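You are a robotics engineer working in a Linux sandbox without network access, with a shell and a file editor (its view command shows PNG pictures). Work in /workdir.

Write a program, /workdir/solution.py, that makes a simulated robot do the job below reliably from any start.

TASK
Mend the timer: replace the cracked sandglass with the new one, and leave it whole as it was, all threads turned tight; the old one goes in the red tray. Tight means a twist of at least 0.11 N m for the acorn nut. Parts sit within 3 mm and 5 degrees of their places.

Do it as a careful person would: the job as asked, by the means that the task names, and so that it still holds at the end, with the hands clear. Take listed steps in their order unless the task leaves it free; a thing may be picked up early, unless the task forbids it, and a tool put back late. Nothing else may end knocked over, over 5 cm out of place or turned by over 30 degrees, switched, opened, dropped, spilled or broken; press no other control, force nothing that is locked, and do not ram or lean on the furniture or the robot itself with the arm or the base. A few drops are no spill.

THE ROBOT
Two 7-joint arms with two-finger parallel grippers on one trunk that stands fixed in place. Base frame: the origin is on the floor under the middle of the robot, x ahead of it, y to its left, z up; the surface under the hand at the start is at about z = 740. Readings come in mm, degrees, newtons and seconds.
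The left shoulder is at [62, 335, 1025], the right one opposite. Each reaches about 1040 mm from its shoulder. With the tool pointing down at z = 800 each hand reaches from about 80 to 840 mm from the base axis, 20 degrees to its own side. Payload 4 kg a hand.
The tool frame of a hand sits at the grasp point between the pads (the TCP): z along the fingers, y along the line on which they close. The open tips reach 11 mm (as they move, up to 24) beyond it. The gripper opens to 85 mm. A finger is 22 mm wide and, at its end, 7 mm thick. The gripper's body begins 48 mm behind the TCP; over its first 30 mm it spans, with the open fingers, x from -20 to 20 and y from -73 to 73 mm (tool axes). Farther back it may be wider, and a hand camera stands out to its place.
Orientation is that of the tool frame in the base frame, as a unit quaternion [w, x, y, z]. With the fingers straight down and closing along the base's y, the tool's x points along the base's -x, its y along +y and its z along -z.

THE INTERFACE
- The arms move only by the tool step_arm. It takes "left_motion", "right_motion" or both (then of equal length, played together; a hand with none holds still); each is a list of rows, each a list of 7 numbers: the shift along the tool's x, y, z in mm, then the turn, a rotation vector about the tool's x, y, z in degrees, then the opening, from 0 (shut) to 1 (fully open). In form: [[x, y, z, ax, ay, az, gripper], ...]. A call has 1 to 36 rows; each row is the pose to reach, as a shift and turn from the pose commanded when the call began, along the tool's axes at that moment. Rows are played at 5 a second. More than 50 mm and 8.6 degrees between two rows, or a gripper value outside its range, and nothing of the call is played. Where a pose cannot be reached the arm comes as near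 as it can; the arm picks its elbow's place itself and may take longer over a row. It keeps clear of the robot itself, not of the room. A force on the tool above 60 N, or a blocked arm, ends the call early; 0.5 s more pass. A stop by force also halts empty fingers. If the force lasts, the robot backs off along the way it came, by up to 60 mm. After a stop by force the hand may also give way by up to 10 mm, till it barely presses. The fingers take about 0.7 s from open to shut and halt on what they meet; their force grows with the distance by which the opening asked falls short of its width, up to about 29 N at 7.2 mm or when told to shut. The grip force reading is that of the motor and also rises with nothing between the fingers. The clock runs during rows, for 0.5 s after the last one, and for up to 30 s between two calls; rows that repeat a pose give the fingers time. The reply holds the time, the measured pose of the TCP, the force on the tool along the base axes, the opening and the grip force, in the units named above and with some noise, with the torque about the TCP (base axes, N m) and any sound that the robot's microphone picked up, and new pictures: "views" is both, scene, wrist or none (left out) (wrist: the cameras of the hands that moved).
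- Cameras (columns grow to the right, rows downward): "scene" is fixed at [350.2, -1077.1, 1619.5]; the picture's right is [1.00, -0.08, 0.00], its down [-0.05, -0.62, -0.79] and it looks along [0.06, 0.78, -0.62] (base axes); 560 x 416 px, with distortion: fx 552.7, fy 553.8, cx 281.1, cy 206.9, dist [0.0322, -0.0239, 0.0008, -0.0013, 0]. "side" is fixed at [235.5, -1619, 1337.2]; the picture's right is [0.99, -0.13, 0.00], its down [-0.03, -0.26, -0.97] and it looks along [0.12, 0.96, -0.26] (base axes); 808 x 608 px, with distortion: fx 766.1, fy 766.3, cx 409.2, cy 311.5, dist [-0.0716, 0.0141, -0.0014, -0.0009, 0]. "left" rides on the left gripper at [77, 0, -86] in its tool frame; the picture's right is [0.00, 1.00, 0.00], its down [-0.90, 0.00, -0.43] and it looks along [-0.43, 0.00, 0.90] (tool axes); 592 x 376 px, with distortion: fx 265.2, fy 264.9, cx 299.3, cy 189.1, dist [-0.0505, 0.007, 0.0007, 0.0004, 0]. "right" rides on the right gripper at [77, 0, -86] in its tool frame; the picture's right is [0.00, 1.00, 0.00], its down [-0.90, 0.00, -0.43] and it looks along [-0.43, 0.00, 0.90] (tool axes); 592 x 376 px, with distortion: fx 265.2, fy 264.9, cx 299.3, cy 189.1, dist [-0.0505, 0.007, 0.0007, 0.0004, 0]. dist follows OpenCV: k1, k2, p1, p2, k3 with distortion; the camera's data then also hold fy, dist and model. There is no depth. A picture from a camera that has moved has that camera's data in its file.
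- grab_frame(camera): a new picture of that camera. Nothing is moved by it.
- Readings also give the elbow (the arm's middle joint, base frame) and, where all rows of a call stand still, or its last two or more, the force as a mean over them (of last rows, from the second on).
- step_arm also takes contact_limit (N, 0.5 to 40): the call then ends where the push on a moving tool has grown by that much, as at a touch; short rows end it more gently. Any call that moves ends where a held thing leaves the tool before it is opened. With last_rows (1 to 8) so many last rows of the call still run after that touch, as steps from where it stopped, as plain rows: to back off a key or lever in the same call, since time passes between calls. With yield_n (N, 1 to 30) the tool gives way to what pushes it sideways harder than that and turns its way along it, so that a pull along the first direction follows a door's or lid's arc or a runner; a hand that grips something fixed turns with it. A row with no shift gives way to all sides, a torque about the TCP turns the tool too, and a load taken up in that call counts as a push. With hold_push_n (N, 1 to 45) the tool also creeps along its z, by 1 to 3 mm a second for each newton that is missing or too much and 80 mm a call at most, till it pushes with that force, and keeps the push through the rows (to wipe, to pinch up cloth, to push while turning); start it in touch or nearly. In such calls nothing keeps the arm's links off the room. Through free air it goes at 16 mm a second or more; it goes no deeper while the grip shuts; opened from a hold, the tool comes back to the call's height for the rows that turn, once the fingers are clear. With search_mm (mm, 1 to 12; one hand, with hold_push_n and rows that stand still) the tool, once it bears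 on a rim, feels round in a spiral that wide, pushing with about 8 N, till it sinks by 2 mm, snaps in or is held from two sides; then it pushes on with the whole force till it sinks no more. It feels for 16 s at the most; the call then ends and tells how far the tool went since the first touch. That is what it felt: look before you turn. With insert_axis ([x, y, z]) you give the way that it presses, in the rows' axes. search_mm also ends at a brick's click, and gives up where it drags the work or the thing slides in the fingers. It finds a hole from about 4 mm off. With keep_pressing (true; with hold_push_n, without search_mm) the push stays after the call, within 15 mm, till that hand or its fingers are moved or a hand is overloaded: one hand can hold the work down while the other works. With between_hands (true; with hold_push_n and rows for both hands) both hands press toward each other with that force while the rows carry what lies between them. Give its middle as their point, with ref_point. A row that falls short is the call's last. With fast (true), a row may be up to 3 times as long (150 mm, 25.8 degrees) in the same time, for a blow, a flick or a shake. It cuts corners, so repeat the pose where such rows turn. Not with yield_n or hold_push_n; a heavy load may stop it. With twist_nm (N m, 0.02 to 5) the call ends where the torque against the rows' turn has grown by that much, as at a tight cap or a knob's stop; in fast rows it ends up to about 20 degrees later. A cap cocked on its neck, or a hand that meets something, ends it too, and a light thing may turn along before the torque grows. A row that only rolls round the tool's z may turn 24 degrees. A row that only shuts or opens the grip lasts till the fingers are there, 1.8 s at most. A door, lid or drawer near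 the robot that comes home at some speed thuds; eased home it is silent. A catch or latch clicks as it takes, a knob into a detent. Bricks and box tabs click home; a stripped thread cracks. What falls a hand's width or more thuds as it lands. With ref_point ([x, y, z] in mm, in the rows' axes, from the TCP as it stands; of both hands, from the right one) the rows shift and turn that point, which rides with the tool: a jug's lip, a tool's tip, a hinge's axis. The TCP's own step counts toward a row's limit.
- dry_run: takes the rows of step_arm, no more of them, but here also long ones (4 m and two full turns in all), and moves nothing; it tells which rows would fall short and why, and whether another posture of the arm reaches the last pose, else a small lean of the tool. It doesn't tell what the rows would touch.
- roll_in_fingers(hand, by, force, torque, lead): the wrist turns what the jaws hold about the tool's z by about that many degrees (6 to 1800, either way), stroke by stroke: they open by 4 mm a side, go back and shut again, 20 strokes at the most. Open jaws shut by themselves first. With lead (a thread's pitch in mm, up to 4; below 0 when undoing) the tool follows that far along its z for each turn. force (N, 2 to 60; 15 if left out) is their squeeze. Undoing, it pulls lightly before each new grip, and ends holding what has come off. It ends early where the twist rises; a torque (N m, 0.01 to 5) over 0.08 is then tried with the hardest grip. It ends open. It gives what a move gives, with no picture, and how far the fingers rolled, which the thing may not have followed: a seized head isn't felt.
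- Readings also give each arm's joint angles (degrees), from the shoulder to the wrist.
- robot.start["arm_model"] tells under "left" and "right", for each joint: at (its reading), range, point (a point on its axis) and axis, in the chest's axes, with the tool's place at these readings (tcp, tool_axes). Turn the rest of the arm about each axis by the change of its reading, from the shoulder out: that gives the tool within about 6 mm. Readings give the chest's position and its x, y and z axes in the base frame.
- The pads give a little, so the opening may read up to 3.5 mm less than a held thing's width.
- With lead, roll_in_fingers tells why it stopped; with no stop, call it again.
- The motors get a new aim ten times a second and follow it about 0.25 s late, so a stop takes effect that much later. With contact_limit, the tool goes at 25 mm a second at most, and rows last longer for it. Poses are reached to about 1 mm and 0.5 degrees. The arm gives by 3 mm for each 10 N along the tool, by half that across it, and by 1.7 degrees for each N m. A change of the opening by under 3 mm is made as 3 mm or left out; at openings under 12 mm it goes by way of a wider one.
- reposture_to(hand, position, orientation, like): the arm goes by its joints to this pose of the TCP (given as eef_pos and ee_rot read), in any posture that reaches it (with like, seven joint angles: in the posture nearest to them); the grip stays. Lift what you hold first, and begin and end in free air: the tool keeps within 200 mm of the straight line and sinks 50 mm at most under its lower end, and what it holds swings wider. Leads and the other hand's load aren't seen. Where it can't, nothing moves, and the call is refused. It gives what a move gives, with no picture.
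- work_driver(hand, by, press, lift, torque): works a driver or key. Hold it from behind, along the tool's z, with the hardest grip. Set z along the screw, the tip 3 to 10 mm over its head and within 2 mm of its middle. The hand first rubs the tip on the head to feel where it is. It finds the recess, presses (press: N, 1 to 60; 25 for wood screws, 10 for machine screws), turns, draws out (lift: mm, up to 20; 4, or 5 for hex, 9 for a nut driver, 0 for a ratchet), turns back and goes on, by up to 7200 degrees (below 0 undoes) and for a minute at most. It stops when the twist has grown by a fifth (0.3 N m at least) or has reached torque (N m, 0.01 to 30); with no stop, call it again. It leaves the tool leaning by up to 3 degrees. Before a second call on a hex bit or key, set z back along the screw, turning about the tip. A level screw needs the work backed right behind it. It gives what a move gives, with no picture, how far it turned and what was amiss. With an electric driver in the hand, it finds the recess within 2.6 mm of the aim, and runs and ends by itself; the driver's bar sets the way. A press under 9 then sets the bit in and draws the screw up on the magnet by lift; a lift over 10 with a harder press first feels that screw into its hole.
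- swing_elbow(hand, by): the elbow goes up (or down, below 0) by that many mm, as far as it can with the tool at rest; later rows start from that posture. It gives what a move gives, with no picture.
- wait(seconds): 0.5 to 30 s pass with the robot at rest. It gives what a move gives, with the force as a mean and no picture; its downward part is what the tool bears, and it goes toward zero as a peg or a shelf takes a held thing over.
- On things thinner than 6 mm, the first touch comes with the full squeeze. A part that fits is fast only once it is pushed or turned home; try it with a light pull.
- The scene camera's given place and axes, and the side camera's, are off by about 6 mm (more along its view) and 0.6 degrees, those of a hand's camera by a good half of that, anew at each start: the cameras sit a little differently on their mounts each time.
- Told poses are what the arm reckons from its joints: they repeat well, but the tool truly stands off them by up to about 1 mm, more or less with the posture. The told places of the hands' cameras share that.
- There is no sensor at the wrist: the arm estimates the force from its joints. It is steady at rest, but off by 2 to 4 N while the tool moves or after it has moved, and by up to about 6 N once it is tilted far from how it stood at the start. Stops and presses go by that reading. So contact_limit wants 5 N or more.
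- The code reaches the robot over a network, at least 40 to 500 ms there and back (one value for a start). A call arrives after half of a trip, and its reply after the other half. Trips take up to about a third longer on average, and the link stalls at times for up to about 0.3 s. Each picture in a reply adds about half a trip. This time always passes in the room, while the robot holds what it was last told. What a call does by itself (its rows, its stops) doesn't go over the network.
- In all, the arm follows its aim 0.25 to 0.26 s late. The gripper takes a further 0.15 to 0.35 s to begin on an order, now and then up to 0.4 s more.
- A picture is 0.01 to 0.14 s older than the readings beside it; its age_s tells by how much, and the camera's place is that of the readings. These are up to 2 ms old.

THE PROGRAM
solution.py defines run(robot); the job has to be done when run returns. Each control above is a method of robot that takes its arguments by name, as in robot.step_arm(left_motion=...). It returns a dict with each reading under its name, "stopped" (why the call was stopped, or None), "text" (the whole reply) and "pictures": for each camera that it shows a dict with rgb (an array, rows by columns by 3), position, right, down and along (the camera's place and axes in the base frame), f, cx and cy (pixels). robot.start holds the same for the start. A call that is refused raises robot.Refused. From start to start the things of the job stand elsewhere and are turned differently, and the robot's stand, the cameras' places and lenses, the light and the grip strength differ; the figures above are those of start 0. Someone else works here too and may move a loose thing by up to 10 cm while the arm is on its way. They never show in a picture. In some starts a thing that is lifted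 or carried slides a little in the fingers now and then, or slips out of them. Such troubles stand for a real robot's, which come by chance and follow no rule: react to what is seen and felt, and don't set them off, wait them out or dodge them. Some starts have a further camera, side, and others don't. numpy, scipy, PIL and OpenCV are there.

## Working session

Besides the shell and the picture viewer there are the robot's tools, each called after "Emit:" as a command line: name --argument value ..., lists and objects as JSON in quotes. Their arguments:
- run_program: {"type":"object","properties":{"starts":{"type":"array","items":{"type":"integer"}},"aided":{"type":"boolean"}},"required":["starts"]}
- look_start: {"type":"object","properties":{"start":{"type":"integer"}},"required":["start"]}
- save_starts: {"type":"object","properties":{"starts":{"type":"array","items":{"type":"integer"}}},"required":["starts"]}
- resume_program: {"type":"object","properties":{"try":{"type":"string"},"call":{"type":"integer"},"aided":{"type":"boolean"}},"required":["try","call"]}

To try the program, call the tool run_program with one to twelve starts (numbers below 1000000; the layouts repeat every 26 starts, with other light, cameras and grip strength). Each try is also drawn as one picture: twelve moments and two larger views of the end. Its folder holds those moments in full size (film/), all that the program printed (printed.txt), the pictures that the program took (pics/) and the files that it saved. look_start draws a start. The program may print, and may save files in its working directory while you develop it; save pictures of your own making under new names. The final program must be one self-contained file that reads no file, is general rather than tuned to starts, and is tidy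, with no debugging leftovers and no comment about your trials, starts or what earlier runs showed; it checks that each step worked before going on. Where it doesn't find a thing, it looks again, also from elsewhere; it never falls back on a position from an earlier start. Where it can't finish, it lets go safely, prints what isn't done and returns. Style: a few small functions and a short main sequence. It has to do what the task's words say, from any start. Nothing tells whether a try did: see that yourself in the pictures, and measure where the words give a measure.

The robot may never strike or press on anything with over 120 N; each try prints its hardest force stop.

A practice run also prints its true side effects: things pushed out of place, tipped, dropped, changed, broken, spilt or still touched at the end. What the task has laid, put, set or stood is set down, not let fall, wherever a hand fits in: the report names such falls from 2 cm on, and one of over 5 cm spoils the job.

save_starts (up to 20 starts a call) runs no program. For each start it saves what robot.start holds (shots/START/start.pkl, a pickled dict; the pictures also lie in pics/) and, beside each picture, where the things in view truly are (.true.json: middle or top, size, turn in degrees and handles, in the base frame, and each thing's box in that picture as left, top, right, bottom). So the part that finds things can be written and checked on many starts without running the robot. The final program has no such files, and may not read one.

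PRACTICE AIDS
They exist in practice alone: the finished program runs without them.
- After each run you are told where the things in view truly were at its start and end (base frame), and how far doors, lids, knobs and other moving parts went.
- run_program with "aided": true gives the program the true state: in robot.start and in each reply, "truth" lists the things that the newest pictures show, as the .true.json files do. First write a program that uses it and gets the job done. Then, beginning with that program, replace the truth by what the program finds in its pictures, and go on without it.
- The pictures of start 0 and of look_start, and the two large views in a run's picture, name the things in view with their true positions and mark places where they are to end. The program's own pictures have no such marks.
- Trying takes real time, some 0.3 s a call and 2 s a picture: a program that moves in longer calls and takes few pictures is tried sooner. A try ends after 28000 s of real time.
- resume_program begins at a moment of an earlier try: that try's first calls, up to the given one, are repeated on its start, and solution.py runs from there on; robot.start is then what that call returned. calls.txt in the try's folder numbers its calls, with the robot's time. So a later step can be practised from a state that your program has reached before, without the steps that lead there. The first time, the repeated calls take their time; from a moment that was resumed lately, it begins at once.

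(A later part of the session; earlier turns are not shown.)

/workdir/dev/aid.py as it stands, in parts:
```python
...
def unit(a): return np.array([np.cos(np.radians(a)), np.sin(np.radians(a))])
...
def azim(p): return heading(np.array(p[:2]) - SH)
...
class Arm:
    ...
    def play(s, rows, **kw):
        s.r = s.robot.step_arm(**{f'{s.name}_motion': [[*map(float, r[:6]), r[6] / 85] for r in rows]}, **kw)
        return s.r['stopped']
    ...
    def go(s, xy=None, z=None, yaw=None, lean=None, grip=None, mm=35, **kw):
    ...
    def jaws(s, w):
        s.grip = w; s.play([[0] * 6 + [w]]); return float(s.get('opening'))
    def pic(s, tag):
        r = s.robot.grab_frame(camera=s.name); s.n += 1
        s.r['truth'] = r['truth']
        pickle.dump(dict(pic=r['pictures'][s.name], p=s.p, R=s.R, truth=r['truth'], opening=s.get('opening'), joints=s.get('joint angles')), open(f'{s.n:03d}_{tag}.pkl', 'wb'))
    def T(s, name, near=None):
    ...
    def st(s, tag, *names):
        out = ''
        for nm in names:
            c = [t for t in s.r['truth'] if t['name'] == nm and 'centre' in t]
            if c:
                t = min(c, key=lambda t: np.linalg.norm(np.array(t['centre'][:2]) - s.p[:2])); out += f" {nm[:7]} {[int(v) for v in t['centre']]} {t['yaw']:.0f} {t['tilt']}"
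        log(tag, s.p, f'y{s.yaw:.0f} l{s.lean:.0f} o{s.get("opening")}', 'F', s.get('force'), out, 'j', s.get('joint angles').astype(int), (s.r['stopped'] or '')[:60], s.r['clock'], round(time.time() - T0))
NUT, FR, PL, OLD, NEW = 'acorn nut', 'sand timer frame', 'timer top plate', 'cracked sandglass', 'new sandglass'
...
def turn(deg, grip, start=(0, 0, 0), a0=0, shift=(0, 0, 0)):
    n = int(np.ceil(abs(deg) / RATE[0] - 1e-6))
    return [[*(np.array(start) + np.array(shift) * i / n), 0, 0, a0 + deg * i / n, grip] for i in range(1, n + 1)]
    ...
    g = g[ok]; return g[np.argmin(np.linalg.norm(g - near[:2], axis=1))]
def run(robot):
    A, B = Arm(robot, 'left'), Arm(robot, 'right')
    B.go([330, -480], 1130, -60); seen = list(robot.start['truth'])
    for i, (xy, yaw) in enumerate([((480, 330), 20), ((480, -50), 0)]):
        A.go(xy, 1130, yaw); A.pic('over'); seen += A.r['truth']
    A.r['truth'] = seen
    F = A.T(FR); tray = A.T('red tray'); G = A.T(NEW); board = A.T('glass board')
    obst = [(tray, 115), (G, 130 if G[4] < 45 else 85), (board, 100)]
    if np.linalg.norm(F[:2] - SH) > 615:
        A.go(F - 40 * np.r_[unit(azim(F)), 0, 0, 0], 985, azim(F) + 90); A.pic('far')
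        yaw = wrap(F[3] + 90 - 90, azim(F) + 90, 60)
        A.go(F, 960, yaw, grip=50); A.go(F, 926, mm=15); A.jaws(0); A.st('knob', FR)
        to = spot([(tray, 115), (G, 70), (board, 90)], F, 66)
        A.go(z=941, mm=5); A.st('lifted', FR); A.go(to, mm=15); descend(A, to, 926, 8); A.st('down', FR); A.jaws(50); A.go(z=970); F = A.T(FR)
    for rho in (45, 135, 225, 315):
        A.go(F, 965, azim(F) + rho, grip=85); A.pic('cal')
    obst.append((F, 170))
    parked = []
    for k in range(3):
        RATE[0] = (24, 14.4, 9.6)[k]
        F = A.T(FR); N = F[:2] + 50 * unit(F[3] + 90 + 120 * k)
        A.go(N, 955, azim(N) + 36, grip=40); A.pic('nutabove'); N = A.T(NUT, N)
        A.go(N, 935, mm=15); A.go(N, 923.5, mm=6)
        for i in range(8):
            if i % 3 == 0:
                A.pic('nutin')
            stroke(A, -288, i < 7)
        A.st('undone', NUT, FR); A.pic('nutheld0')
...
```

```bash
cd /workdir; for s in 9 21 16 24 18; do echo == $s; grep -E "^( s|undone|nut on|run in|tight|nut searched|pull)" runs/009_start$s/log.txt | sed -E 's/j \[[^]]*\]//; s/acorn n//; s/sand ti//; s/ +/ /g; s/l0 //' | cut -c1-120 | awk 'NR%2==1 || !/^ s/' | head -48; done
```

```text
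== 9
 s [470.5 -85.5 925.8] y279 o20.7 F [ 3.7 -6. -0.4] [471, -84, 911] 129 1 [448, -41, 824] -152 1 37.3 70
 s [470.6 -84.9 925.6] y279 o20.7 F [ 1.6 -2.5 -1.3] [471, -87, 911] -16 0 [448, -42, 823] -153 0 59.6 138
 s [470.6 -84.2 927.3] y279 o20.3 F [ 2.5 -2.3 -2.9] [471, -86, 913] -160 0 [448, -42, 823] -152 0 81.4 199
 s [470.7 -84.8 928.6] y279 o20.3 F [ 3.6 -1.6 1.7] [472, -87, 914] 54 0 [449, -42, 823] -153 0 103.1 259
undone [470.2 -84.7 930.5] y279 o20.7 F [ 2.4 -3.2 0.4] [471, -86, 916] -17 0 [448, -42, 823] -153 0 113.8 286
pull [470.2 -84. 940.9] y279 o20.7 F [ 2.7 -3.4 -0.2] [471, -86, 926] -18 0 [448, -42, 823] -153 0 115.8 291
 s [ 4.762e+02 -3.000e-01 9.244e+02] y286 o20.7 F [ 3.5 -3.5 0.6] [477, 0, 910] 135 0 [449, -42, 823] -153 0 146.8 351
 s [4.755e+02 1.000e-01 9.261e+02] y286 o20.7 F [ 2.4 0.7 -1.4] [477, -1, 912] -9 0 [450, -42, 823] -153 0 169.6 407
 s [476.2 1.1 927.5] y286 o20.3 F [ 4.2 1.7 -1.8] [477, 0, 913] -152 0 [450, -42, 823] -153 0 192.8 462
 s [475.9 1. 929.2] y286 o20.3 F [2.8 1.8 0.7] [477, -1, 915] 63 0 [450, -42, 823] -153 0 215.7 517
undone [476.7 1.2 931.1] y286 o20.7 F [3.8 0.1 0.5] [478, 0, 917] -8 1 [451, -42, 823] -153 0 227.1 542
pull [ 4.756e+02 -4.000e-01 9.401e+02] y286 o20.7 F [ 1.2 -2.4 -0.2] [477, -2, 926] -9 1 [451, -41, 823] -153 0 229.0 54
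 s [400.6 -39.3 924. ] y277 o20.7 F [-1.6 -2.7 1.2] [401, -39, 910] 136 0 [451, -42, 823] -153 0 262.1 607
 s [398.8 -41.6 926.4] y277 o20.3 F [-1.5 -4.7 0.3] [399, -40, 912] -8 1 [449, -42, 824] -152 1 290.8 658
 s [396.9 -42.5 930.4] y277 o20.3 F [-5. -6.4 6.9] [397, -36, 916] 172 2 [445, -41, 826] -152 2 321.8 710
 s [400.9 -38.9 928. ] y277 o0.0 F [ 1.4 -3.4 0.5] [375, -65, 913] -16 0 [425, -58, 823] -142 0 stopped in row 16 (left 
undone [400.3 -38.7 928.7] y277 o0.0 F [ 1.6 -2.6 0.5] [375, -65, 913] 34 0 [424, -75, 823] -161 0 364.7 793
== 21
 s [640.2 38.5 924.5] y297 o20.9 F [ 2.3 1.1 -1.2] [641, 39, 910] -175 0 [592, 50, 823] -102 0 59.2 156
 s [640.1 38.9 925.6] y297 o20.3 F [0.2 1.6 1. ] [642, 38, 911] 41 0 [593, 49, 823] -103 0 82.5 226
 s [640.5 38.7 927.7] y297 o20.3 F [3.4 0.7 1.2] [642, 38, 913] -104 0 [593, 49, 823] -103 0 106.5 291
 s [641.5 39.7 929.3] y297 o20.9 F [2.9 0.7 1. ] [644, 38, 914] 114 0 [595, 49, 823] -103 0 130.8 351
undone [641.4 39.2 930.7] y297 o20.3 F [ 3.6 -0.3 2.3] [643, 38, 916] 43 0 [595, 49, 823] -102 0 142.7 382
pull [640. 39. 940.6] y297 o20.3 F [-0.3 0.2 1. ] [641, 38, 926] 42 0 [595, 49, 823] -102 0 144.9 389
 s [579.6 95.7 925. ] y300 o20.9 F [-2.5 4.9 1.9] [580, 96, 910] -173 0 [595, 49, 823] -102 0 178.5 458
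 s [579.9 95.8 926.6] y300 o20.3 F [-1.6 4.4 2.4] [581, 96, 912] 43 0 [596, 49, 823] -103 0 202.6 520
 s [579.7 96.2 927.6] y300 o20.3 F [-1.8 4.2 2.1] [581, 96, 913] -101 0 [596, 49, 823] -103 0 227.2 571
 s [579.9 96.3 928.9] y300 o20.9 F [-1.7 3. 0. ] [581, 97, 915] 115 0 [596, 49, 823] -103 0 251.2 624
undone [579.7 95.8 929.9] y300 o20.3 F [-2.7 4.5 -0.2] [581, 96, 915] 44 1 [596, 49, 823] -103 0 263.0 645
pull [579.9 95.4 940.3] y300 o20.3 F [ 1. -0.3 0.3] [581, 96, 926] 43 1 [596, 49, 823] -103 0 265.1 650
 s [561.3 9.7 924.8] y292 o20.3 F [-0.5 -4.1 1.2] [562, 11, 910] -175 0 [595, 48, 823] -102 0 300.0 705
 s [561.8 9.2 926.8] y292 o20.3 F [-0.9 -2.3 1.3] [562, 11, 912] 40 1 [595, 48, 823] -101 1 329.7 754
 s [561.1 8.5 929.7] y292 o20.9 F [-1.2 -4.8 3.4] [561, 11, 915] -105 1 [594, 47, 824] -101 1 360.3 801
 s [561.1 6.1 934.1] y292 o20.3 F [-1.1 -5.9 7.8] [559, 12, 919] 97 3 [592, 46, 826] -99 3 391.6 865
undone [562.6 12.4 930.2] y292 o0.0 F [0.8 0.5 1. ] [566, -11, 914] 73 0 [592, 32, 823] -91 0 stopped in row 16 (left ha
== 16
 s [590.4 -18.8 925. ] y291 o20.8 F [ 1.6 0.7 -0.7] [591, -18, 910] -155 0 [541, -24, 823] -83 0 57.3 153
 s [590.4 -19.2 925.9] y291 o20.8 F [1.7 3.6 0. ] [591, -20, 911] 61 0 [542, -25, 823] -85 0 80.0 218
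 s [591.2 -18.4 928.3] y291 o20.5 F [4.2 2.2 1.9] [593, -20, 913] -83 0 [543, -25, 823] -84 0 103.1 280
 s [591.1 -18.6 929.7] y291 o20.8 F [ 2.5 0.8 -1. ] [593, -21, 915] 133 0 [543, -26, 823] -84 0 126.2 337
undone [592.1 -17.7 930.8] y291 o20.5 F [2. 1.4 0.1] [594, -21, 916] 63 1 [545, -26, 823] -84 0 137.9 366
pull [590. -19.2 940.3] y291 o20.5 F [-2.3 0.3 -2.2] [592, -23, 925] 62 0 [545, -26, 823] -84 0 139.8 372
 s [516.9 14.1 924. ] y289 o20.8 F [2.6 3.1 0.8] [517, 15, 910] -155 0 [546, -26, 823] -85 0 174.8 433
 s [516.1 14. 925.1] y289 o20.5 F [-2.9 0.5 1.8] [516, 15, 911] 62 0 [546, -25, 823] -83 0 198.9 493
 s [515.7 14.1 927.3] y289 o20.5 F [-1. 3.4 0.1] [516, 15, 913] -83 0 [546, -25, 823] -83 0 223.3 548
 s [515.3 14.1 928.8] y289 o20.8 F [-2.6 3.1 1.4] [516, 15, 915] 132 0 [546, -25, 823] -83 0 246.7 595
undone [515.9 13.9 929.5] y289 o20.5 F [-0.8 1. 1.3] [516, 15, 915] 61 0 [546, -25, 823] -83 0 258.1 617
pull [516.1 14. 940.3] y289 o20.5 F [ 0. 1. -0.4] [516, 15, 926] 61 0 [546, -25, 823] -83 0 260.0 622
 s [525.7 -71.6 924.9] y283 o20.5 F [-0.7 1.7 0.7] [526, -71, 910] -155 0 [546, -25, 823] -83 0 292.3 674
 s [525.8 -72.1 926. ] y283 o20.5 F [ 0.1 -2.7 -0.9] [526, -72, 911] 61 0 [546, -26, 823] -83 0 320.9 721
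 s [526. -72.8 928.1] y283 o20.8 F [-0.1 -2. -0.1] [526, -72, 913] -82 0 [546, -26, 823] -83 0 350.0 766
 s [525.5 -71.8 929. ] y283 o20.8 F [-0.1 -2.2 -0.7] [526, -72, 914] 135 0 [546, -26, 823] -83 0 379.2 817
undone [525.6 -72.4 929.7] y283 o20.5 F [-1.7 0. 0. ] [526, -72, 915] 62 1 [545, -26, 823] -83 0 393.5 848
pull [525.9 -70.9 940.2] y283 o20.5 F [ 0.2 0.9 -1.1] [526, -70, 925] 62 0 [545, -26, 823] -83 0 395.4 855
nut on [587.4 -19. 928.9] y291 o20.5 F [-2.7 1.7 5.2] [588, -18, 915] 63 0 [538, -23, 823] -84 0 693.0 1365
 s [587.8 -18.2 924.3] y3 o20.8 F [-1.7 0.4 -0.3] [588, -18, 913] -153 0 [538, -23, 823] -84 0 710.6 1407
 s [588. -18.6 923. ] y3 o20.5 F [-1.3 -1.1 1.4] [588, -18, 912] -9 0 [538, -23, 823] -84 0 733.4 1452
 s [587.9 -18.4 922.3] y3 o20.5 F [-0.5 -1.3 4.7] [588, -18, 910] 136 0 [538, -23, 823] -84 0 756.4 1535
run in [587.4 -18.7 921.1] y291 o32.7 F [0.4 3.7 3.1] [588, -18, 909] -153 0 [538, -23, 823] -84 0 773.4 1611
tight [588. -18.5 922.2] y179 o31.7 F [0.2 0.4 1.5] [588, -18, 909] 44 0 [538, -23, 823] -84 0 the twist at the wrist ro
nut on [508.2 17.6 929.4] y289 o20.5 F [-2.9 1.7 2.3] [509, 17, 915] 62 0 [538, -23, 823] -84 0 stopped in row 11 (left 
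 s [508.2 17.2 927.8] y1 o20.8 F [-0.2 0.6 3.2] [509, 18, 913] -154 0 [538, -23, 823] -84 0 827.4 1795
 s [508.3 17.3 926.6] y1 o20.5 F [-1.8 0.5 1.9] [509, 18, 912] -10 0 [538, -23, 823] -84 0 850.9 1864
 s [508.6 17.6 924.8] y1 o20.5 F [-1.9 0.7 1.9] [509, 18, 910] 135 0 [538, -23, 823] -84 0 874.2 1932
run in [508.4 17.2 923.6] y289 o32.7 F [-2. 0.7 0.3] [509, 18, 909] -153 0 [538, -23, 823] -84 0 891.8 1960
tight [508.5 17.4 922.8] y182 o31.7 F [-3. 0.3 0.1] [509, 18, 909] 47 0 [538, -23, 823] -84 0 the twist at the wrist ros
nut on [519.2 -68.3 930.5] y283 o20.5 F [-1.8 0.6 3. ] [520, -68, 917] 60 0 [538, -23, 823] -84 0 stopped in row 10 (lef
 s [517.1 -70.2 929.4] y-5 o20.8 F [-3.9 -3.1 0.4] [519, -70, 914] -156 0 [539, -25, 823] -84 0 952.8 2083
 s [517.3 -71.5 929.2] y-5 o20.8 F [-5.2 -2.3 1.1] [522, -72, 914] -13 1 [540, -27, 824] -83 1 977.2 2157
 s [515.4 -73.6 931.5] y-5 o20.5 F [-8. -5.1 7.9] [526, -75, 917] -81 4 [541, -31, 827] -85 4 1002.9 2258
run in [517.3 -71.7 928.9] y283 o32.3 F [ 0.7 -0.8 0.7] [477, -18, 935] 12 22 [514, -6, 841] -88 22 1016.2 2361
tight [516.8 -73.3 926.4] y350 o0.0 F [-0.1 -0.7 -0.9] [478, -34, 931] 6 16 [514, -16, 838] -94 16 the jaws are shut, an
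== 24
 s [667.9 108.2 925.1] y304 o20.3 F [-0.1 1.5 -0.7] [668, 108, 910] 170 0 [624, 131, 823] -118 0 66.2 173
 s [668.2 108. 926.8] y304 o20.8 F [-0.8 -0.6 -1.4] [668, 108, 911] 25 0 [624, 131, 823] -118 0 90.1 241
 s [668.1 108.3 928.1] y304 o20.8 F [-0.9 0.5 -0.5] [668, 108, 913] -118 0 [624, 131, 823] -118 0 114.6 300
 s [668.2 107.8 929.8] y304 o20.8 F [ 0.2 -0.1 -0.6] [668, 108, 914] 98 0 [624, 131, 823] -118 0 139.2 355
undone [668. 107.6 930.2] y304 o20.8 F [ 0.1 0.4 -0.6] [668, 107, 915] 24 0 [624, 131, 823] -118 0 151.1 385
pull [668.3 107.8 940.8] y304 o20.8 F [ 0.9 0.5 -1.1] [668, 108, 925] 23 0 [624, 131, 823] -118 0 153.6 393
 s [621.8 181.4 924.7] y309 o20.3 F [-0.6 2.1 1.1] [622, 181, 910] 172 0 [624, 131, 823] -118 0 190.9 461
 s [621.9 181.5 926. ] y309 o20.3 F [-0.4 2.5 -0.9] [622, 181, 911] 26 0 [624, 131, 823] -118 0 214.7 527
 s [621.4 181.7 927.5] y309 o20.8 F [-0.4 1.6 0.6] [622, 181, 913] -120 0 [624, 131, 823] -118 0 238.8 579
 s [621.8 181.7 929.3] y309 o20.8 F [-1. 3.2 0.5] [622, 181, 914] 99 0 [624, 131, 823] -118 0 262.8 627
undone [621.9 181.3 929.9] y309 o20.3 F [ 0.2 1.6 -1.3] [622, 181, 915] 26 0 [624, 131, 823] -118 0 274.7 649
pull [621.7 181.2 940.3] y309 o20.3 F [ 0.6 0.8 -0.9] [622, 181, 925] 26 1 [624, 131, 823] -118 0 277.2 655
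 s [581.8 104.5 924.5] y301 o20.3 F [ 1.1 0. -0.7] [582, 104, 910] 169 0 [624, 131, 823] -117 0 314.6 716
 s [581.8 104.1 926. ] y301 o20.8 F [-0.7 -0.7 -0.9] [582, 104, 911] 24 0 [624, 131, 823] -117 0 344.4 762
 s [581.6 104. 927.6] y301 o20.8 F [-0.8 0.7 -1.7] [582, 104, 913] -120 0 [624, 131, 823] -117 0 374.5 808
 s [581.5 104. 928.9] y301 o20.8 F [-0.6 -0.1 -1.2] [582, 104, 914] 96 0 [624, 131, 823] -117 0 404.6 860
undone [581.4 104. 929.7] y301 o20.8 F [ 0.2 -0.5 -1.7] [582, 104, 915] 23 0 [624, 131, 823] -117 0 419.4 886
pull [581.8 104. 939.9] y301 o20.8 F [-0.1 -0.2 -1.6] [582, 104, 925] 23 0 [624, 131, 823] -117 0 421.9 892
nut on [669.4 109.9 930. ] y304 o20.3 F [ 0.6 -1.4 -0.7] [669, 110, 915] 22 0 [626, 135, 823] -120 0 stopped in row 11 (
 s [669.3 109.7 927.9] y16 o20.8 F [ 0.3 -0.5 -1.4] [669, 110, 913] 166 0 [626, 135, 823] -120 0 744.6 1435
 s [669.4 109.7 927. ] y16 o20.8 F [ 0.3 -0.5 -1.7] [669, 110, 912] -50 0 [626, 135, 823] -120 0 769.2 1489
 s [669.7 109.6 925.2] y16 o20.3 F [ 0.2 -0.3 -1.5] [670, 110, 910] 94 0 [626, 135, 823] -120 0 793.5 1562
run in [669.4 110.2 923.7] y304 o32.8 F [ 1.6 -0.2 -1.2] [669, 109, 909] 166 0 [626, 134, 823] -120 0 811.8 1606
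tight [668.5 109. 923.3] y200 o31.7 F [-0.6 -0.9 -1.3] [669, 109, 909] 8 0 [626, 134, 823] -120 0 the twist at the wrist
nut on [626.5 184.8 932.6] y310 o20.3 F [ 0.6 1. -0.7] [626, 185, 915] 25 0 [626, 135, 823] -120 0 stopped in row 7 (lef
nut searched [626.7 198.3 932.1] y310 o20.3 F [-4.9 -2.3 3.7] [627, 198, 915] 24 0 [626, 148, 823] -121 0 871.3 1791
== 18
 s [674.8 170.7 925. ] y310 o20.9 F [1.2 0.4 0.3] [675, 170, 910] -142 0 [628, 153, 823] -70 0 43.7 80
 s [674.7 172. 927. ] y310 o20.9 F [1.7 1.9 2.2] [675, 171, 911] 74 0 [628, 154, 823] -70 0 69.9 156
 s [675.4 172. 928. ] y310 o20.9 F [ 2.8 2.7 -0.9] [676, 171, 913] -70 0 [629, 154, 823] -70 0 96.4 224
 s [676.2 172. 929.6] y310 o20.3 F [ 2. -0.1 0.8] [677, 171, 914] 146 0 [630, 154, 823] -70 0 122.9 293
undone [676.2 172.7 931.1] y310 o20.9 F [ 2.5 1.3 -1. ] [678, 171, 916] 75 0 [631, 154, 823] -70 0 136.1 326
pull [675.1 170.5 940.9] y310 o20.9 F [1. 0.1 0.8] [677, 168, 926] 75 0 [631, 154, 823] -70 0 138.7 333
```

```bash
cd /workdir; python3 - <<'E'
src=open('dev/aid.py').read()
head=src[:src.index('def run(robot):')]
body='''def run(robot):
    A, B = Arm(robot, 'left'), Arm(robot, 'right')
    B.go([330, -480], 1130, -60); seen = list(robot.start['truth'])
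    A.go((480, 130), 1130, 0); A.pic('over'); seen += A.r['truth']
    A.r['truth'] = seen
    F = A.T(FR)
    A.go(F, 965, azim(F) + 180, grip=85)
    for k, deg, n in ((2, 192, 7), (0, 120, 8), (1, 240, 6)):
        F = A.T(FR); N = F[:2] + 50 * unit(F[3] + 90 + 120 * k)
        A.go(N, 955, azim(N) + 177 - deg / 2, grip=40); N = A.T(NUT, N)
        A.go(N, 935, mm=15); A.go(N, 923.5, mm=6, grip=33); A.st(f'begin {deg}', NUT, FR)
        for i in range(n):
            A.pic('nutin')
            A.play([[0] * 6 + [0]] + turn(-deg, 0, shift=(0, 0, -deg / 360))); A.yaw += deg; A.st(' s', NUT, FR)
            if i < 2: A.pic('nutshut')
            A.jaws(33)
            if i < 3: A.pic('nutin')
            A.play(turn(deg, 33)); A.yaw -= deg; A.grip = 33; A.st(' b', NUT, FR)
        A.go(z=960)
'''
open('solution.py','w').write(head+body)
E
```

```text
(no output)
```

Emit:
run_program --starts '[3,9,21,4,18,12]' --aided true

```text
start 3: the program ran to its end; ended at 232 s after 115 calls; force stops 0; side effects: none; picture: runs/010_start3/film.png
truly, at the start (base frame, mm): sand timer frame middle [545.0, 46.0, 823.0], turned -142.0 degrees; new sandglass middle [419.0, 290.0, 813.0], turned 127.0 degrees; timer top plate middle [545.0, 46.0, 904.0], turned -142.0 degrees; acorn nut middle [576.0, 7.0, 909.0], turned -142.0 degrees; acorn nut middle [563.0, 93.0, 909.0], turned -142.0 degrees; acorn nut middle [496.0, 39.0, 909.0], turned -142.0 degrees; cracked sandglass middle [545.0, 46.0, 823.0], turned -142.0 degrees; red tray top [448.0, -200.0, 744.0], turned -80.0 degrees; glass board middle [485.0, 319.0, 744.0], turned -107.0 degrees; red tray middle [448.0, -200.0, 755.0], turned -80.0 degrees
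truly, at the end (base frame, mm): sand timer frame middle [543.0, 46.0, 823.0], turned -141.0 degrees; new sandglass middle [419.0, 290.0, 813.0], turned 127.0 degrees; timer top plate middle [543.0, 46.0, 904.0], turned -141.0 degrees; acorn nut middle [574.0, 7.0, 911.0], turned 100.0 degrees; acorn nut middle [561.0, 93.0, 913.0], turned -134.0 degrees; acorn nut middle [493.0, 39.0, 913.0], turned 123.0 degrees; cracked sandglass middle [543.0, 46.0, 823.0], turned -141.0 degrees; red tray top [448.0, -200.0, 744.0], turned -80.0 degrees; sand timer leaflet middle [795.0, 198.0, 873.0], turned -95.0 degrees; glass board middle [485.0, 319.0, 744.0], turned -107.0 degrees; red tray middle [448.0, -200.0, 755.0], turned -80.0 degrees

start 9: the program ran to its end; ended at 190 s after 115 calls; force stops 0; side effects: none; picture: runs/010_start9/film.png
truly, at the start (base frame, mm): sand timer frame middle [452.0, -37.0, 823.0], turned -159.0 degrees; new sandglass middle [616.0, 195.0, 813.0], turned -19.0 degrees; timer top plate middle [451.0, -37.0, 904.0], turned -159.0 degrees; acorn nut middle [470.0, -84.0, 909.0], turned -159.0 degrees; acorn nut middle [483.0, 2.0, 909.0], turned -159.0 degrees; acorn nut middle [402.0, -29.0, 909.0], turned -159.0 degrees; cracked sandglass middle [452.0, -37.0, 823.0], turned -159.0 degrees; red tray top [538.0, -280.0, 744.0], turned -88.0 degrees; red tray middle [538.0, -280.0, 755.0], turned -88.0 degrees
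truly, at the end (base frame, mm): sand timer frame middle [453.0, -40.0, 823.0], turned -157.0 degrees; new sandglass middle [616.0, 195.0, 813.0], turned -19.0 degrees; timer top plate middle [453.0, -39.0, 904.0], turned -157.0 degrees; acorn nut middle [472.0, -86.0, 911.0], turned 85.0 degrees; acorn nut middle [484.0, 0.0, 913.0], turned -149.0 degrees; acorn nut middle [404.0, -33.0, 912.0], turned 100.0 degrees; cracked sandglass middle [453.0, -40.0, 823.0], turned -157.0 degrees; red tray top [538.0, -280.0, 744.0], turned -88.0 degrees; glass board middle [566.0, 198.0, 744.0], turned -90.0 degrees; red tray middle [538.0, -280.0, 755.0], turned -88.0 degrees

start 21: the program ran to its end; ended at 225 s after 115 calls; force stops 0; side effects: none; picture: runs/010_start21/film.png
truly, at the start (base frame, mm): sand timer frame middle [629.0, 29.0, 823.0], turned -104.0 degrees; new sandglass middle [383.0, 270.0, 765.0], turned -81.0 degrees; timer top plate middle [629.0, 29.0, 904.0], turned -104.0 degrees; acorn nut middle [678.0, 17.0, 909.0], turned -104.0 degrees; acorn nut middle [615.0, 77.0, 909.0], turned -104.0 degrees; acorn nut middle [594.0, -7.0, 909.0], turned -104.0 degrees; cracked sandglass middle [629.0, 29.0, 823.0], turned -104.0 degrees; red tray top [493.0, -212.0, 744.0], turned -72.0 degrees; red tray middle [493.0, -212.0, 755.0], turned -72.0 degrees; glass board middle [535.0, 300.0, 744.0], turned -90.0 degrees
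truly, at the end (base frame, mm): sand timer frame middle [630.0, 27.0, 823.0], turned -103.0 degrees; new sandglass middle [383.0, 270.0, 765.0], turned -81.0 degrees; timer top plate middle [630.0, 28.0, 904.0], turned -103.0 degrees; acorn nut middle [678.0, 16.0, 911.0], turned 135.0 degrees; acorn nut middle [615.0, 75.0, 913.0], turned -101.0 degrees; acorn nut middle [596.0, -10.0, 913.0], turned 162.0 degrees; cracked sandglass middle [630.0, 27.0, 823.0], turned -103.0 degrees; red tray top [493.0, -212.0, 744.0], turned -72.0 degrees; sand timer leaflet middle [849.0, -35.0, 873.0], turned -83.0 degrees; glass board middle [535.0, 300.0, 744.0], turned -90.0 degrees; red tray middle [493.0, -212.0, 755.0], turned -72.0 degrees

start 4: the program ran to its end; ended at 198 s after 115 calls; force stops 0; side effects: none; picture: runs/010_start4/film.png
truly, at the start (base frame, mm): sand timer frame middle [599.0, 76.0, 823.0], turned -100.0 degrees; new sandglass middle [329.0, 328.0, 765.0], turned -99.0 degrees; timer top plate middle [599.0, 76.0, 904.0], turned -100.0 degrees; acorn nut middle [649.0, 67.0, 909.0], turned -100.0 degrees; acorn nut middle [583.0, 123.0, 909.0], turned -100.0 degrees; acorn nut middle [567.0, 38.0, 909.0], turned -100.0 degrees; cracked sandglass middle [599.0, 76.0, 823.0], turned -100.0 degrees; red tray top [437.0, -210.0, 744.0], turned -107.0 degrees; glass board middle [487.0, 255.0, 744.0], turned -88.0 degrees; red tray middle [437.0, -210.0, 755.0], turned -107.0 degrees
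truly, at the end (base frame, mm): sand timer frame middle [599.0, 74.0, 823.0], turned -99.0 degrees; new sandglass middle [329.0, 328.0, 765.0], turned -99.0 degrees; timer top plate middle [599.0, 74.0, 904.0], turned -99.0 degrees; acorn nut middle [648.0, 66.0, 911.0], turned 139.0 degrees; acorn nut middle [581.0, 121.0, 913.0], turned -99.0 degrees; acorn nut middle [568.0, 35.0, 913.0], turned 164.0 degrees; cracked sandglass middle [599.0, 74.0, 823.0], turned -99.0 degrees; red tray top [437.0, -210.0, 744.0], turned -107.0 degrees; glass board middle [487.0, 255.0, 744.0], turned -88.0 degrees; sand timer leaflet middle [848.0, -31.0, 873.0], turned -85.0 degrees; red tray middle [437.0, -210.0, 755.0], turned -107.0 degrees

start 18: the program ran to its end; ended at 264 s after 115 calls; force stops 0; side effects: none; picture: runs/010_start18/film.png
truly, at the start (base frame, mm): sand timer frame middle [627.0, 154.0, 823.0], turned -69.0 degrees; new sandglass middle [385.0, 380.0, 765.0], turned -103.0 degrees; timer top plate middle [627.0, 154.0, 904.0], turned -69.0 degrees; acorn nut middle [674.0, 171.0, 909.0], turned -69.0 degrees; acorn nut middle [589.0, 186.0, 909.0], turned -69.0 degrees; acorn nut middle [619.0, 105.0, 909.0], turned -69.0 degrees; cracked sandglass middle [627.0, 154.0, 823.0], turned -69.0 degrees; red tray top [538.0, -145.0, 744.0], turned -76.0 degrees
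truly, at the end (base frame, mm): sand timer frame middle [627.0, 153.0, 823.0], turned -69.0 degrees; new sandglass middle [385.0, 380.0, 765.0], turned -103.0 degrees; timer top plate middle [627.0, 153.0, 904.0], turned -69.0 degrees; acorn nut middle [674.0, 171.0, 911.0], turned 170.0 degrees; acorn nut middle [589.0, 185.0, 913.0], turned -65.0 degrees; acorn nut middle [619.0, 104.0, 913.0], turned -167.0 degrees; cracked sandglass middle [627.0, 153.0, 823.0], turned -69.0 degrees; red tray top [538.0, -145.0, 744.0], turned -76.0 degrees; glass board middle [539.0, 340.0, 744.0], turned -96.0 degrees; sand timer leaflet middle [889.0, 174.0, 873.0], turned -76.0 degrees; red tray middle [538.0, -145.0, 755.0], turned -76.0 degrees

start 12: the program ran to its end; ended at 199 s after 115 calls; force stops 0; side effects: none; picture: runs/010_start12/film.png
truly, at the start (base frame, mm): sand timer frame middle [496.0, 50.0, 823.0], turned -129.0 degrees; new sandglass middle [544.0, 224.0, 813.0], turned -33.0 degrees; timer top plate middle [496.0, 50.0, 904.0], turned -129.0 degrees; acorn nut middle [535.0, 19.0, 909.0], turned -129.0 degrees; acorn nut middle [504.0, 99.0, 909.0], turned -129.0 degrees; acorn nut middle [449.0, 32.0, 909.0], turned -129.0 degrees; cracked sandglass middle [496.0, 50.0, 823.0], turned -129.0 degrees; red tray top [566.0, -232.0, 744.0], turned -70.0 degrees; red tray middle [566.0, -232.0, 755.0], turned -70.0 degrees
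truly, at the end (base frame, mm): sand timer frame middle [495.0, 46.0, 823.0], turned -128.0 degrees; new sandglass middle [544.0, 224.0, 813.0], turned -33.0 degrees; timer top plate middle [494.0, 46.0, 904.0], turned -128.0 degrees; acorn nut middle [534.0, 16.0, 911.0], turned 111.0 degrees; acorn nut middle [502.0, 96.0, 913.0], turned -136.0 degrees; acorn nut middle [448.0, 27.0, 913.0], turned 133.0 degrees; cracked sandglass middle [495.0, 46.0, 823.0], turned -128.0 degrees; red tray top [566.0, -232.0, 744.0], turned -70.0 degrees; glass board middle [580.0, 258.0, 744.0], turned -78.0 degrees; red tray middle [566.0, -232.0, 755.0], turned -70.0 degrees; sand timer leaflet middle [924.0, 33.0, 873.0], turned -91.0 degrees
```

```bash
cd /workdir; for s in 3 9 12; do echo == $s; cat runs/010_start$s/log.txt | sed -E 's/acorn n//; s/sand ti//; s/ +/ /g; s/l0 o[0-9.]+//' | cut -c1-130 | awk '/begin/{n=0} {n++; if (n<=5 || n>=13) print}' ; done
```

```text
== 3
begin 192 [496.2 39.1 923. ] y47  F [1.1 2. 0.6] [496, 39, 909] -142 0 [545, 46, 823] -142 0 j [ 15 39 -31 79 21 67 83] 16.9 16
 s [496.1 39. 924. ] y239  F [0.6 2.5 0.3] [495, 39, 909] 50 0 [545, 46, 823] -141 0 j [ 68 49 70 82 -47 80 -56] 21.6 28
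 b [497.2 39.7 923.7] y47  F [ 0.5 0.8 -0.1] [495, 39, 909] 49 0 [545, 46, 823] -141 0 j [ 1 53 -69 79 49 80 63] 27.0 38
 s [495.3 37.4 924.7] y239  F [-0.6 0.5 1.6] [495, 37, 910] -118 0 [544, 45, 823] -140 0 j [ 68 50 70 82 -47 80 -56] 31.2 51
 b [496.5 39.5 924.4] y47  F [-0.6 1.3 1.6] [495, 37, 910] -118 0 [544, 45, 823] -141 0 j [ 0 53 -69 79 49 80 62] 37.0 61
 b [495.1 38.6 926.3] y47  F [0.3 1.5 0.6] [494, 37, 912] -69 0 [543, 45, 823] -140 0 j [ 1 53 -69 79 49 80 63] 75.4 151
 s [493.8 36.5 927.6] y239  F [-3.6 0.7 0.4] [494, 38, 913] 123 0 [543, 45, 823] -141 0 j [ 69 49 70 82 -47 80 -56] 79.8 164
 b [496.1 39.6 926.7] y47  F [ 0.9 1.1 -0.4] [494, 38, 913] 123 0 [543, 46, 823] -141 0 j [ 0 53 -69 79 49 80 63] 85.4 172
begin 120 [573.6 7.1 923.8] y85  F [0.9 1.4 1.6] [574, 7, 909] -141 0 [543, 46, 823] -141 0 j [ 10 57 -58 58 46 84 37] 91.8 180
 s [574.4 6.6 924.3] y205  F [1.5 1.4 0. ] [574, 6, 909] -21 0 [543, 45, 823] -141 0 j [ 44 47 27 60 -20 76 -44] 95.6 193
 b [573.9 6.9 924.2] y85  F [0.7 0.8 0.8] [574, 6, 909] -21 0 [543, 45, 823] -142 0 j [ 10 57 -58 58 46 84 37] 100.4 204
 s [573.9 6.1 924.5] y205  F [ 1.9 -0.1 1. ] [574, 6, 909] 99 0 [543, 45, 823] -142 0 j [ 44 47 27 60 -20 76 -44] 103.9 214
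 b [574.3 7.2 924.2] y85  F [ 0. 0.1 -0.1] [574, 6, 909] 99 0 [543, 45, 823] -142 0 j [ 10 57 -58 57 46 85 38] 108.7 224
 b [574.5 7.3 925.3] y85  F [-0.4 0.1 1.1] [574, 6, 911] -141 0 [543, 45, 823] -142 0 j [ 10 57 -58 58 46 84 37] 139.4 295
 s [573.8 5.9 926. ] y205  F [-0.8 -0.5 1.7] [574, 6, 911] -20 0 [543, 45, 823] -142 0 j [ 44 47 28 59 -20 77 -44] 143.2 306
 b [574.2 7.1 925.7] y85  F [-0.6 0.9 -0.3] [574, 6, 911] -21 0 [543, 45, 823] -142 0 j [ 10 57 -58 57 46 85 38] 147.0 313
 s [573.8 5.8 926.4] y205  F [-1.5 2.3 2.9] [574, 6, 911] 100 0 [543, 45, 823] -142 0 j [ 44 47 28 59 -20 77 -44] 150.5 323
 b [573.8 6. 926.5] y85  F [-0.4 0.8 0.5] [574, 6, 911] 100 0 [543, 45, 823] -142 0 j [ 11 57 -57 57 45 85 38] 155.2 331
begin 240 [561.9 92.5 923.1] y32  F [-0.2 1.6 2. ] [561, 92, 909] -142 0 [543, 45, 823] -142 0 j [ -4 56 -70 71 52 84 88] 162.9 33
 s [561.4 91.8 924.3] y272  F [ 0.4 -0.2 3.7] [561, 92, 909] 99 0 [543, 45, 823] -141 0 j [ 57 54 72 74 -51 85 -82] 168.4 354
 b [561.8 92.5 924.3] y32  F [-0.1 1.7 0.9] [561, 92, 909] 100 0 [543, 45, 823] -141 0 j [ -4 56 -70 71 52 84 88] 174.9 366
 s [561.9 92. 925.1] y272  F [ 2.2 -0.2 2.5] [561, 92, 910] -20 0 [543, 46, 823] -141 0 j [ 57 54 72 74 -50 85 -82] 180.2 382
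 b [561.3 92.6 923.6] y32  F [-0.3 3.1 -0.4] [561, 92, 910] -20 0 [543, 46, 823] -141 0 j [ -4 56 -70 71 52 84 88] 186.5 393
 b [561.7 92.8 927.5] y32  F [0.8 1.6 2.3] [561, 93, 913] -134 0 [543, 46, 823] -141 0 j [ -4 56 -70 71 51 84 89] 230.7 495
== 9
begin 192 [401.7 -28.8 923.5] y35  F [ 1.7 -2.2 -0.5] [402, -29, 909] -159 0 [452, -37, 823] -159 0 j [ 50 31 6 87 -3 61 102] 14.6
 s [401.3 -29.5 924. ] y227  F [-2.3 -0.5 -0.2] [402, -30, 909] 33 0 [451, -37, 823] -158 0 j [ 87 54 83 88 -54 85 -48] 18.8 31
 b [402.3 -28.7 924.3] y35  F [ 1.6 -1. -0.2] [402, -30, 909] 33 0 [451, -37, 823] -158 0 j [ 15 43 -57 85 38 71 68] 23.1 38
 s [400.2 -30.4 924.4] y227  F [-1.8 -2.2 -1.7] [402, -30, 910] -135 0 [451, -37, 823] -158 0 j [ 87 54 83 89 -54 84 -48] 26.6 48
 b [402.7 -28.9 925. ] y35  F [-0.1 -1.5 -1. ] [402, -30, 910] -135 0 [451, -37, 823] -158 0 j [ 14 43 -56 85 37 70 68] 30.8 54
 b [402.4 -29.2 926.8] y35  F [ 1.7 -1.5 0.9] [401, -31, 912] -89 0 [451, -38, 823] -158 0 j [ 14 43 -57 85 38 71 68] 62.4 132
 s [401.1 -31.3 928.1] y227  F [-1.7 -2. -1.5] [403, -30, 914] 102 1 [452, -37, 824] -158 1 j [ 87 54 83 88 -53 85 -49] 66.0 142
 b [402.4 -29.1 927.3] y35  F [ 1.6 -1.5 -0.7] [401, -31, 912] 100 0 [450, -38, 823] -158 0 j [ 14 43 -57 85 38 71 68] 70.2 148
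begin 120 [469.4 -84.7 922.5] y72  F [ 3.1 -3.4 2.3] [469, -84, 909] -158 0 [450, -38, 823] -158 0 j [ 25 49 -44 64 33 77 42] 75.5
 s [469.1 -84.3 922.4] y192  F [ 1.3 1.6 -2.4] [469, -85, 909] -37 0 [450, -39, 823] -158 0 j [ 65 47 43 67 -31 76 -36] 78.2 165
 b [469.7 -84.1 923.9] y72  F [ 0.9 -2.1 -0.8] [469, -85, 909] -37 0 [450, -39, 823] -158 0 j [ 25 50 -45 65 34 77 42] 81.6 172
 s [468.4 -85. 923. ] y192  F [-0.5 -1.1 -1.7] [470, -85, 909] 84 0 [450, -39, 823] -157 0 j [ 65 46 42 67 -30 76 -37] 84.5 183
 b [470.4 -83.9 924.1] y72  F [-0.3 -2.4 -0.3] [470, -85, 909] 84 0 [450, -39, 823] -157 0 j [ 25 50 -45 64 34 77 42] 87.7 190
 b [470.3 -83.8 925.1] y72  F [ 3.2 -0.7 1.3] [471, -86, 911] -155 0 [451, -40, 823] -156 0 j [ 25 50 -45 64 34 77 41] 112.6 255
 s [468.9 -85.4 924.6] y192  F [ 3. -5.9 -1.9] [471, -86, 911] -34 0 [451, -40, 823] -156 0 j [ 65 46 42 67 -30 76 -36] 115.3 265
 b [470.1 -84.2 926. ] y72  F [ 1. -1.8 0.2] [471, -86, 911] -34 0 [451, -40, 823] -156 0 j [ 25 50 -45 64 34 77 42] 118.5 269
 s [468.7 -85.6 924.7] y192  F [ 3.1 -3.3 0.4] [471, -86, 911] 86 0 [451, -40, 823] -156 0 j [ 65 46 42 67 -30 76 -37] 121.4 279
 b [469.8 -83.7 925.9] y72  F [ 2.2 -0.4 0.2] [471, -86, 911] 86 0 [451, -40, 823] -156 0 j [ 25 49 -45 64 33 77 41] 124.7 285
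begin 240 [ 4.813e+02 -6.000e-01 9.230e+02] y19  F [ 1.9 -0.4 -0.1] [481, 0, 909] -156 0 [451, -40, 823] -156 0 j [ 9 49 -58 76 41
 s [ 4.818e+02 -8.000e-01 9.228e+02] y259  F [ 1.9 -1. 0.6] [483, -1, 909] 84 0 [452, -40, 823] -157 0 j [ 71 50 68 79 -46 80 -82]
 b [4.817e+02 1.000e-01 9.249e+02] y19  F [ 1. -0.1 1. ] [482, 0, 909] 84 0 [452, -40, 823] -157 0 j [ 8 51 -62 76 44 78 91] 140.3
 s [4.817e+02 5.000e-01 9.240e+02] y259  F [ 3.5 1.3 -0.6] [482, 0, 910] -35 0 [452, -40, 823] -157 0 j [ 71 51 69 79 -47 81 -81] 
 b [ 4.816e+02 -3.000e-01 9.244e+02] y19  F [ 1.7 -0.4 -0.9] [482, 0, 910] -35 0 [452, -40, 823] -157 0 j [ 8 50 -60 76 43 77 92] 
 b [ 4.811e+02 -5.000e-01 9.275e+02] y19  F [ 2.6 -1.3 1. ] [484, 0, 913] -149 0 [453, -40, 823] -157 0 j [ 7 52 -66 76 47 80 89] 
== 12
begin 192 [449.4 32.1 923.8] y44  F [0.2 1. 0.2] [449, 32, 909] -129 0 [496, 50, 823] -129 0 j [35 31 -3 88 1 61 97] 15.8 13
 s [448.7 31.4 924.7] y236  F [-0.9 1.4 0.2] [449, 32, 909] 65 0 [495, 50, 823] -129 0 j [ 79 56 87 90 -56 87 -46] 19.9 24
 b [449.9 32.6 924.6] y44  F [1.4 1. 0.4] [449, 32, 909] 65 0 [495, 50, 823] -129 0 j [ 7 41 -52 87 34 68 70] 24.3 31
 s [448.3 29.7 924.6] y236  F [-2.1 -0.2 0. ] [449, 30, 910] -106 0 [495, 49, 823] -128 0 j [ 79 56 87 90 -56 87 -46] 28.1 43
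 b [449.8 32.4 925.4] y44  F [-0.5 -0.4 1.3] [449, 31, 910] -107 0 [495, 49, 823] -128 0 j [ 7 41 -52 87 34 68 70] 32.5 50
 b [449.4 32.6 927. ] y44  F [-2.2 1.4 -1.2] [448, 29, 912] -57 0 [494, 48, 823] -128 0 j [ 7 41 -52 87 34 69 70] 64.0 121
 s [448. 28.4 929. ] y236  F [-2.4 -1.2 2. ] [449, 31, 914] 133 1 [495, 49, 824] -128 1 j [ 79 55 87 89 -56 87 -47] 67.8 133
 b [449.3 32.6 927.6] y44  F [ 0.2 0.7 -1.1] [447, 29, 913] 133 0 [494, 48, 823] -128 0 j [ 7 40 -52 87 34 68 70] 72.5 142
begin 120 [533. 16.6 923.8] y84  F [-0.7 2.3 1.8] [533, 17, 909] -128 0 [494, 48, 823] -128 0 j [ 14 46 -39 69 28 73 43] 77.9 149
 s [533. 16.1 924.2] y204  F [0.1 0.4 0.1] [532, 16, 909] -8 0 [493, 47, 823] -129 0 j [ 56 46 48 71 -34 76 -33] 80.6 158
 b [532.9 17.1 924.4] y84  F [-0.6 -0.6 1.7] [532, 16, 909] -8 0 [493, 47, 823] -129 0 j [ 13 46 -40 68 29 74 43] 84.5 166
 s [531.6 15.5 924.6] y204  F [-2.3 1.1 -1. ] [532, 16, 909] 112 0 [493, 47, 823] -129 0 j [ 56 46 48 71 -33 76 -33] 87.5 176
 b [533. 17. 924.5] y84  F [ 1. -0.1 1.3] [532, 16, 909] 112 0 [493, 47, 823] -129 0 j [ 13 46 -40 69 29 74 43] 90.9 183
 b [533.2 17.2 926. ] y84  F [-0.4 1.2 0.2] [533, 15, 911] -129 0 [493, 47, 823] -128 0 j [ 13 46 -41 68 29 74 43] 118.0 246
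 s [532.5 15.1 926.2] y204  F [ 0.2 -0.7 -0.3] [533, 15, 911] -9 0 [494, 46, 823] -128 0 j [ 56 46 48 71 -33 76 -33] 120.9 255
 b [533.7 16.6 925.4] y84  F [-1.7 -0.1 0.9] [534, 16, 911] -9 0 [494, 46, 823] -127 0 j [ 13 46 -41 68 29 74 43] 124.5 261
 s [533.4 16. 926.3] y204  F [ 3. -2.2 -1.8] [534, 16, 912] 111 0 [494, 46, 823] -128 0 j [ 56 46 48 71 -34 76 -33] 127.4 269
 b [533.4 16.7 925.9] y84  F [0.6 0.3 0.5] [534, 16, 911] 111 0 [494, 46, 823] -128 0 j [ 14 46 -41 68 29 74 43] 130.8 275
begin 240 [501.1 96.2 923.7] y29  F [-0.7 -0.3 0.8] [501, 96, 909] -128 0 [494, 46, 823] -128 0 j [ -3 44 -56 85 37 70 93] 136.6 2
 s [501.2 96.3 924.5] y269  F [-1. 4. -1.1] [501, 96, 910] 109 0 [494, 46, 823] -128 0 j [ 68 54 82 88 -53 84 -73] 141.3 298
 b [500.6 95.3 924.2] y29  F [ 0.7 1.6 -0.3] [501, 96, 909] 108 0 [494, 46, 823] -128 0 j [ -9 62 -87 84 62 90 76] 147.0 307
 s [500.6 95.6 925.8] y269  F [ 0.1 2.7 -1.1] [501, 94, 911] -14 1 [494, 45, 824] -128 1 j [ 68 54 82 88 -53 84 -73] 151.2 320
 b [500.5 95.6 924.7] y29  F [-1. 0.6 -1.1] [501, 96, 910] -14 0 [494, 46, 823] -128 0 j [ -9 62 -87 85 62 90 75] 157.7 332
 b [500.6 95.5 927.8] y29  F [-0.1 2.4 0.2] [502, 96, 913] -136 0 [495, 46, 823] -128 0 j [ -9 61 -87 84 61 90 76] 197.6 430
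```

```bash
cd /workdir; cat dev/geo.py dev/mont.py; ls runs/009_start4 | tr '\n' ' '; python3 dev/mont.py 3 1 runs/009_start4/{001_over,002_over,003_cal,004_cal,007_nutabove,008_nutin,011_nutheld0,012_nutheld1,014_nuttable}.pkl
```

```text
import numpy as np, cv2, pickle
from scipy.spatial.transform import Rotation as Rot
def axes(pic, cal=np.zeros(6)):
    A = np.array([pic['right'], pic['down'], pic['along']], float)
    return np.array(pic['position']) + A.T @ cal[:3], Rot.from_rotvec(np.radians(cal[3:])).as_matrix() @ A
def project(pic, P, cal=np.zeros(6)):
    o, A = axes(pic, cal)
    q = (P - o) @ A.T
    x, y = q[..., 0] / q[..., 2], q[..., 1] / q[..., 2]
    k1, k2, p1, p2, k3 = pic['dist']; r2 = x * x + y * y
    s = 1 + k1 * r2 + k2 * r2 ** 2 + k3 * r2 ** 3
    return np.stack([pic['f'] * (x * s + 2 * p1 * x * y + p2 * (r2 + 2 * x * x)) + pic['cx'], pic['fy'] * (y * s + p1 * (r2 + 2 * y * y) + 2 * p2 * x * y) + pic['cy']], -1)
def ld(f): return pickle.load(open(f, 'rb'))
def vplane(pic, c, w=80, z0=735, z1=935, s=4, cal=np.zeros(6)):
    o, _ = axes(pic, cal); d = np.array([c[0] - o[0], c[1] - o[1], 0]); d /= np.linalg.norm(d); u = np.array([d[1], -d[0], 0])
    a, z = np.meshgrid(np.arange(-w, w, 1 / s), np.arange(z1, z0, -1 / s))
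    P = np.array([c[0], c[1], 0]) + a[..., None] * u + z[..., None] * [0, 0, 1]
    uv = project(pic, P, cal).astype(np.float32)
    im = cv2.remap(np.ascontiguousarray(pic['rgb'][..., ::-1]), uv[..., 0], uv[..., 1], cv2.INTER_CUBIC)
    for k in range(int(z0 // 10 + 1) * 10, z1, 10):
        cv2.line(im, (0, int((z1 - k) * s)), (25, int((z1 - k) * s)), (255, 255, 255)); cv2.putText(im, str(k), (27, int((z1 - k) * s) + 4), 0, 0.4, (255, 255, 255))
    for k in range(-w, w, 10): cv2.line(im, ((k + w) * s, 0), ((k + w) * s, 20), (255, 255, 255))
    return im
import sys, pickle, cv2, numpy as np
def load(f):
    if f.endswith('.pkl'): return pickle.load(open(f,'rb'))['pic']['rgb'][...,::-1]
    return cv2.imread(f)
cols=int(sys.argv[1]); sc=float(sys.argv[2]); ims=[load(f) for f in sys.argv[3:]]
h,w=ims[0].shape[:2]
ims=[cv2.resize(np.ascontiguousarray(i),(int(w*sc),int(h*sc)),interpolation=cv2.INTER_CUBIC) for i in ims]
while len(ims)%cols: ims.append(ims[0]*0)
cv2.imwrite('/tmp/m.png',np.vstack([np.hstack(ims[i:i+cols]) for i in range(0,len(ims),cols)]))
001_over.pkl 002_over.pkl 003_cal.pkl 004_cal.pkl 005_cal.pkl 006_cal.pkl 007_nutabove.pkl 008_nutin.pkl 009_nutin.pkl 010_nutin.pkl 011_nutheld0.pkl 012_nutheld1.pkl 013_nutheld2.pkl 014_nuttable.pkl 015_nutabove.pkl 016_nutin.pkl 017_nutin.pkl 018_nutin.pkl 019_nutheld0.pkl 020_nutheld1.pkl 021_nutheld2.pkl 022_nuttable.pkl 023_nutabove.pkl 024_nutin.pkl 025_nutin.pkl 026_nutin.pkl 027_nutheld0.pkl 028_nutheld1.pkl 029_nutheld2.pkl 030_nuttable.pkl 031_studs.pkl 032_studs.pkl 033_studs.pkl 034_knobabove.pkl 035_plateheld0.pkl 036_plateheld1.pkl 037_plateheld2.pkl 038_plateheld3.pkl 039_platetable.pkl 040_platetable.pkl 041_open.pkl 042_open.pkl 043_open.pkl 044_oldabove.pkl 045_oldheld0.pkl 046_oldheld1.pkl 047_oldheld2.pkl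 048_oldtray.pkl 049_empty.pkl 050_empty.pkl 051_lying.pkl 052_lying2.pkl 053_lyingheld0.pkl 054_lyingheld1.pkl 055_lyingheld2.pkl 056_new.pkl 057_new.pkl 058_newabove.pkl 059_newheld0.pkl 060_newheld1.pkl 061_newheld2.pkl 062_newheld3.pkl 063_newheld4.pkl 064_newheld4.pkl 065_newheld5.pkl 066_filled.pkl 067_filled.pkl 068_knobabove.pkl 069_plateheld4.pkl 070_plateside.pkl 071_plateheld5.pkl 072_plateheld6.pkl 073_plateheld7.pkl 074_plateheld6.pkl 075_plateheld7.pkl 076_studs.pkl 077_nuttable.pkl 078_nuttable2.pkl 079_nutheld3.pkl 080_nutheld4.pkl 081_nutheld5.pkl 082_nutin.pkl 083_nutin.pkl 084_nutin.pkl 085_nutin.pkl 086_nuttable.pkl 087_nuttable2.pkl 088_nutheld3.pkl 089_nutheld4.pkl 090_nutheld5.pkl 091_nutin.pkl 092_nutin.pkl 093_nutin.pkl 094_nutin.pkl 095_nuttable.pkl 096_nuttable2.pkl 097_nutheld3.pkl 098_nutheld4.pkl 099_nutheld5.pkl 100_nutin.pkl 101_nutin.pkl 102_nutin.pkl 103_nutin.pkl 104_end.pkl calls.txt film film.png log.txt pics printed.txt solution.py 
```

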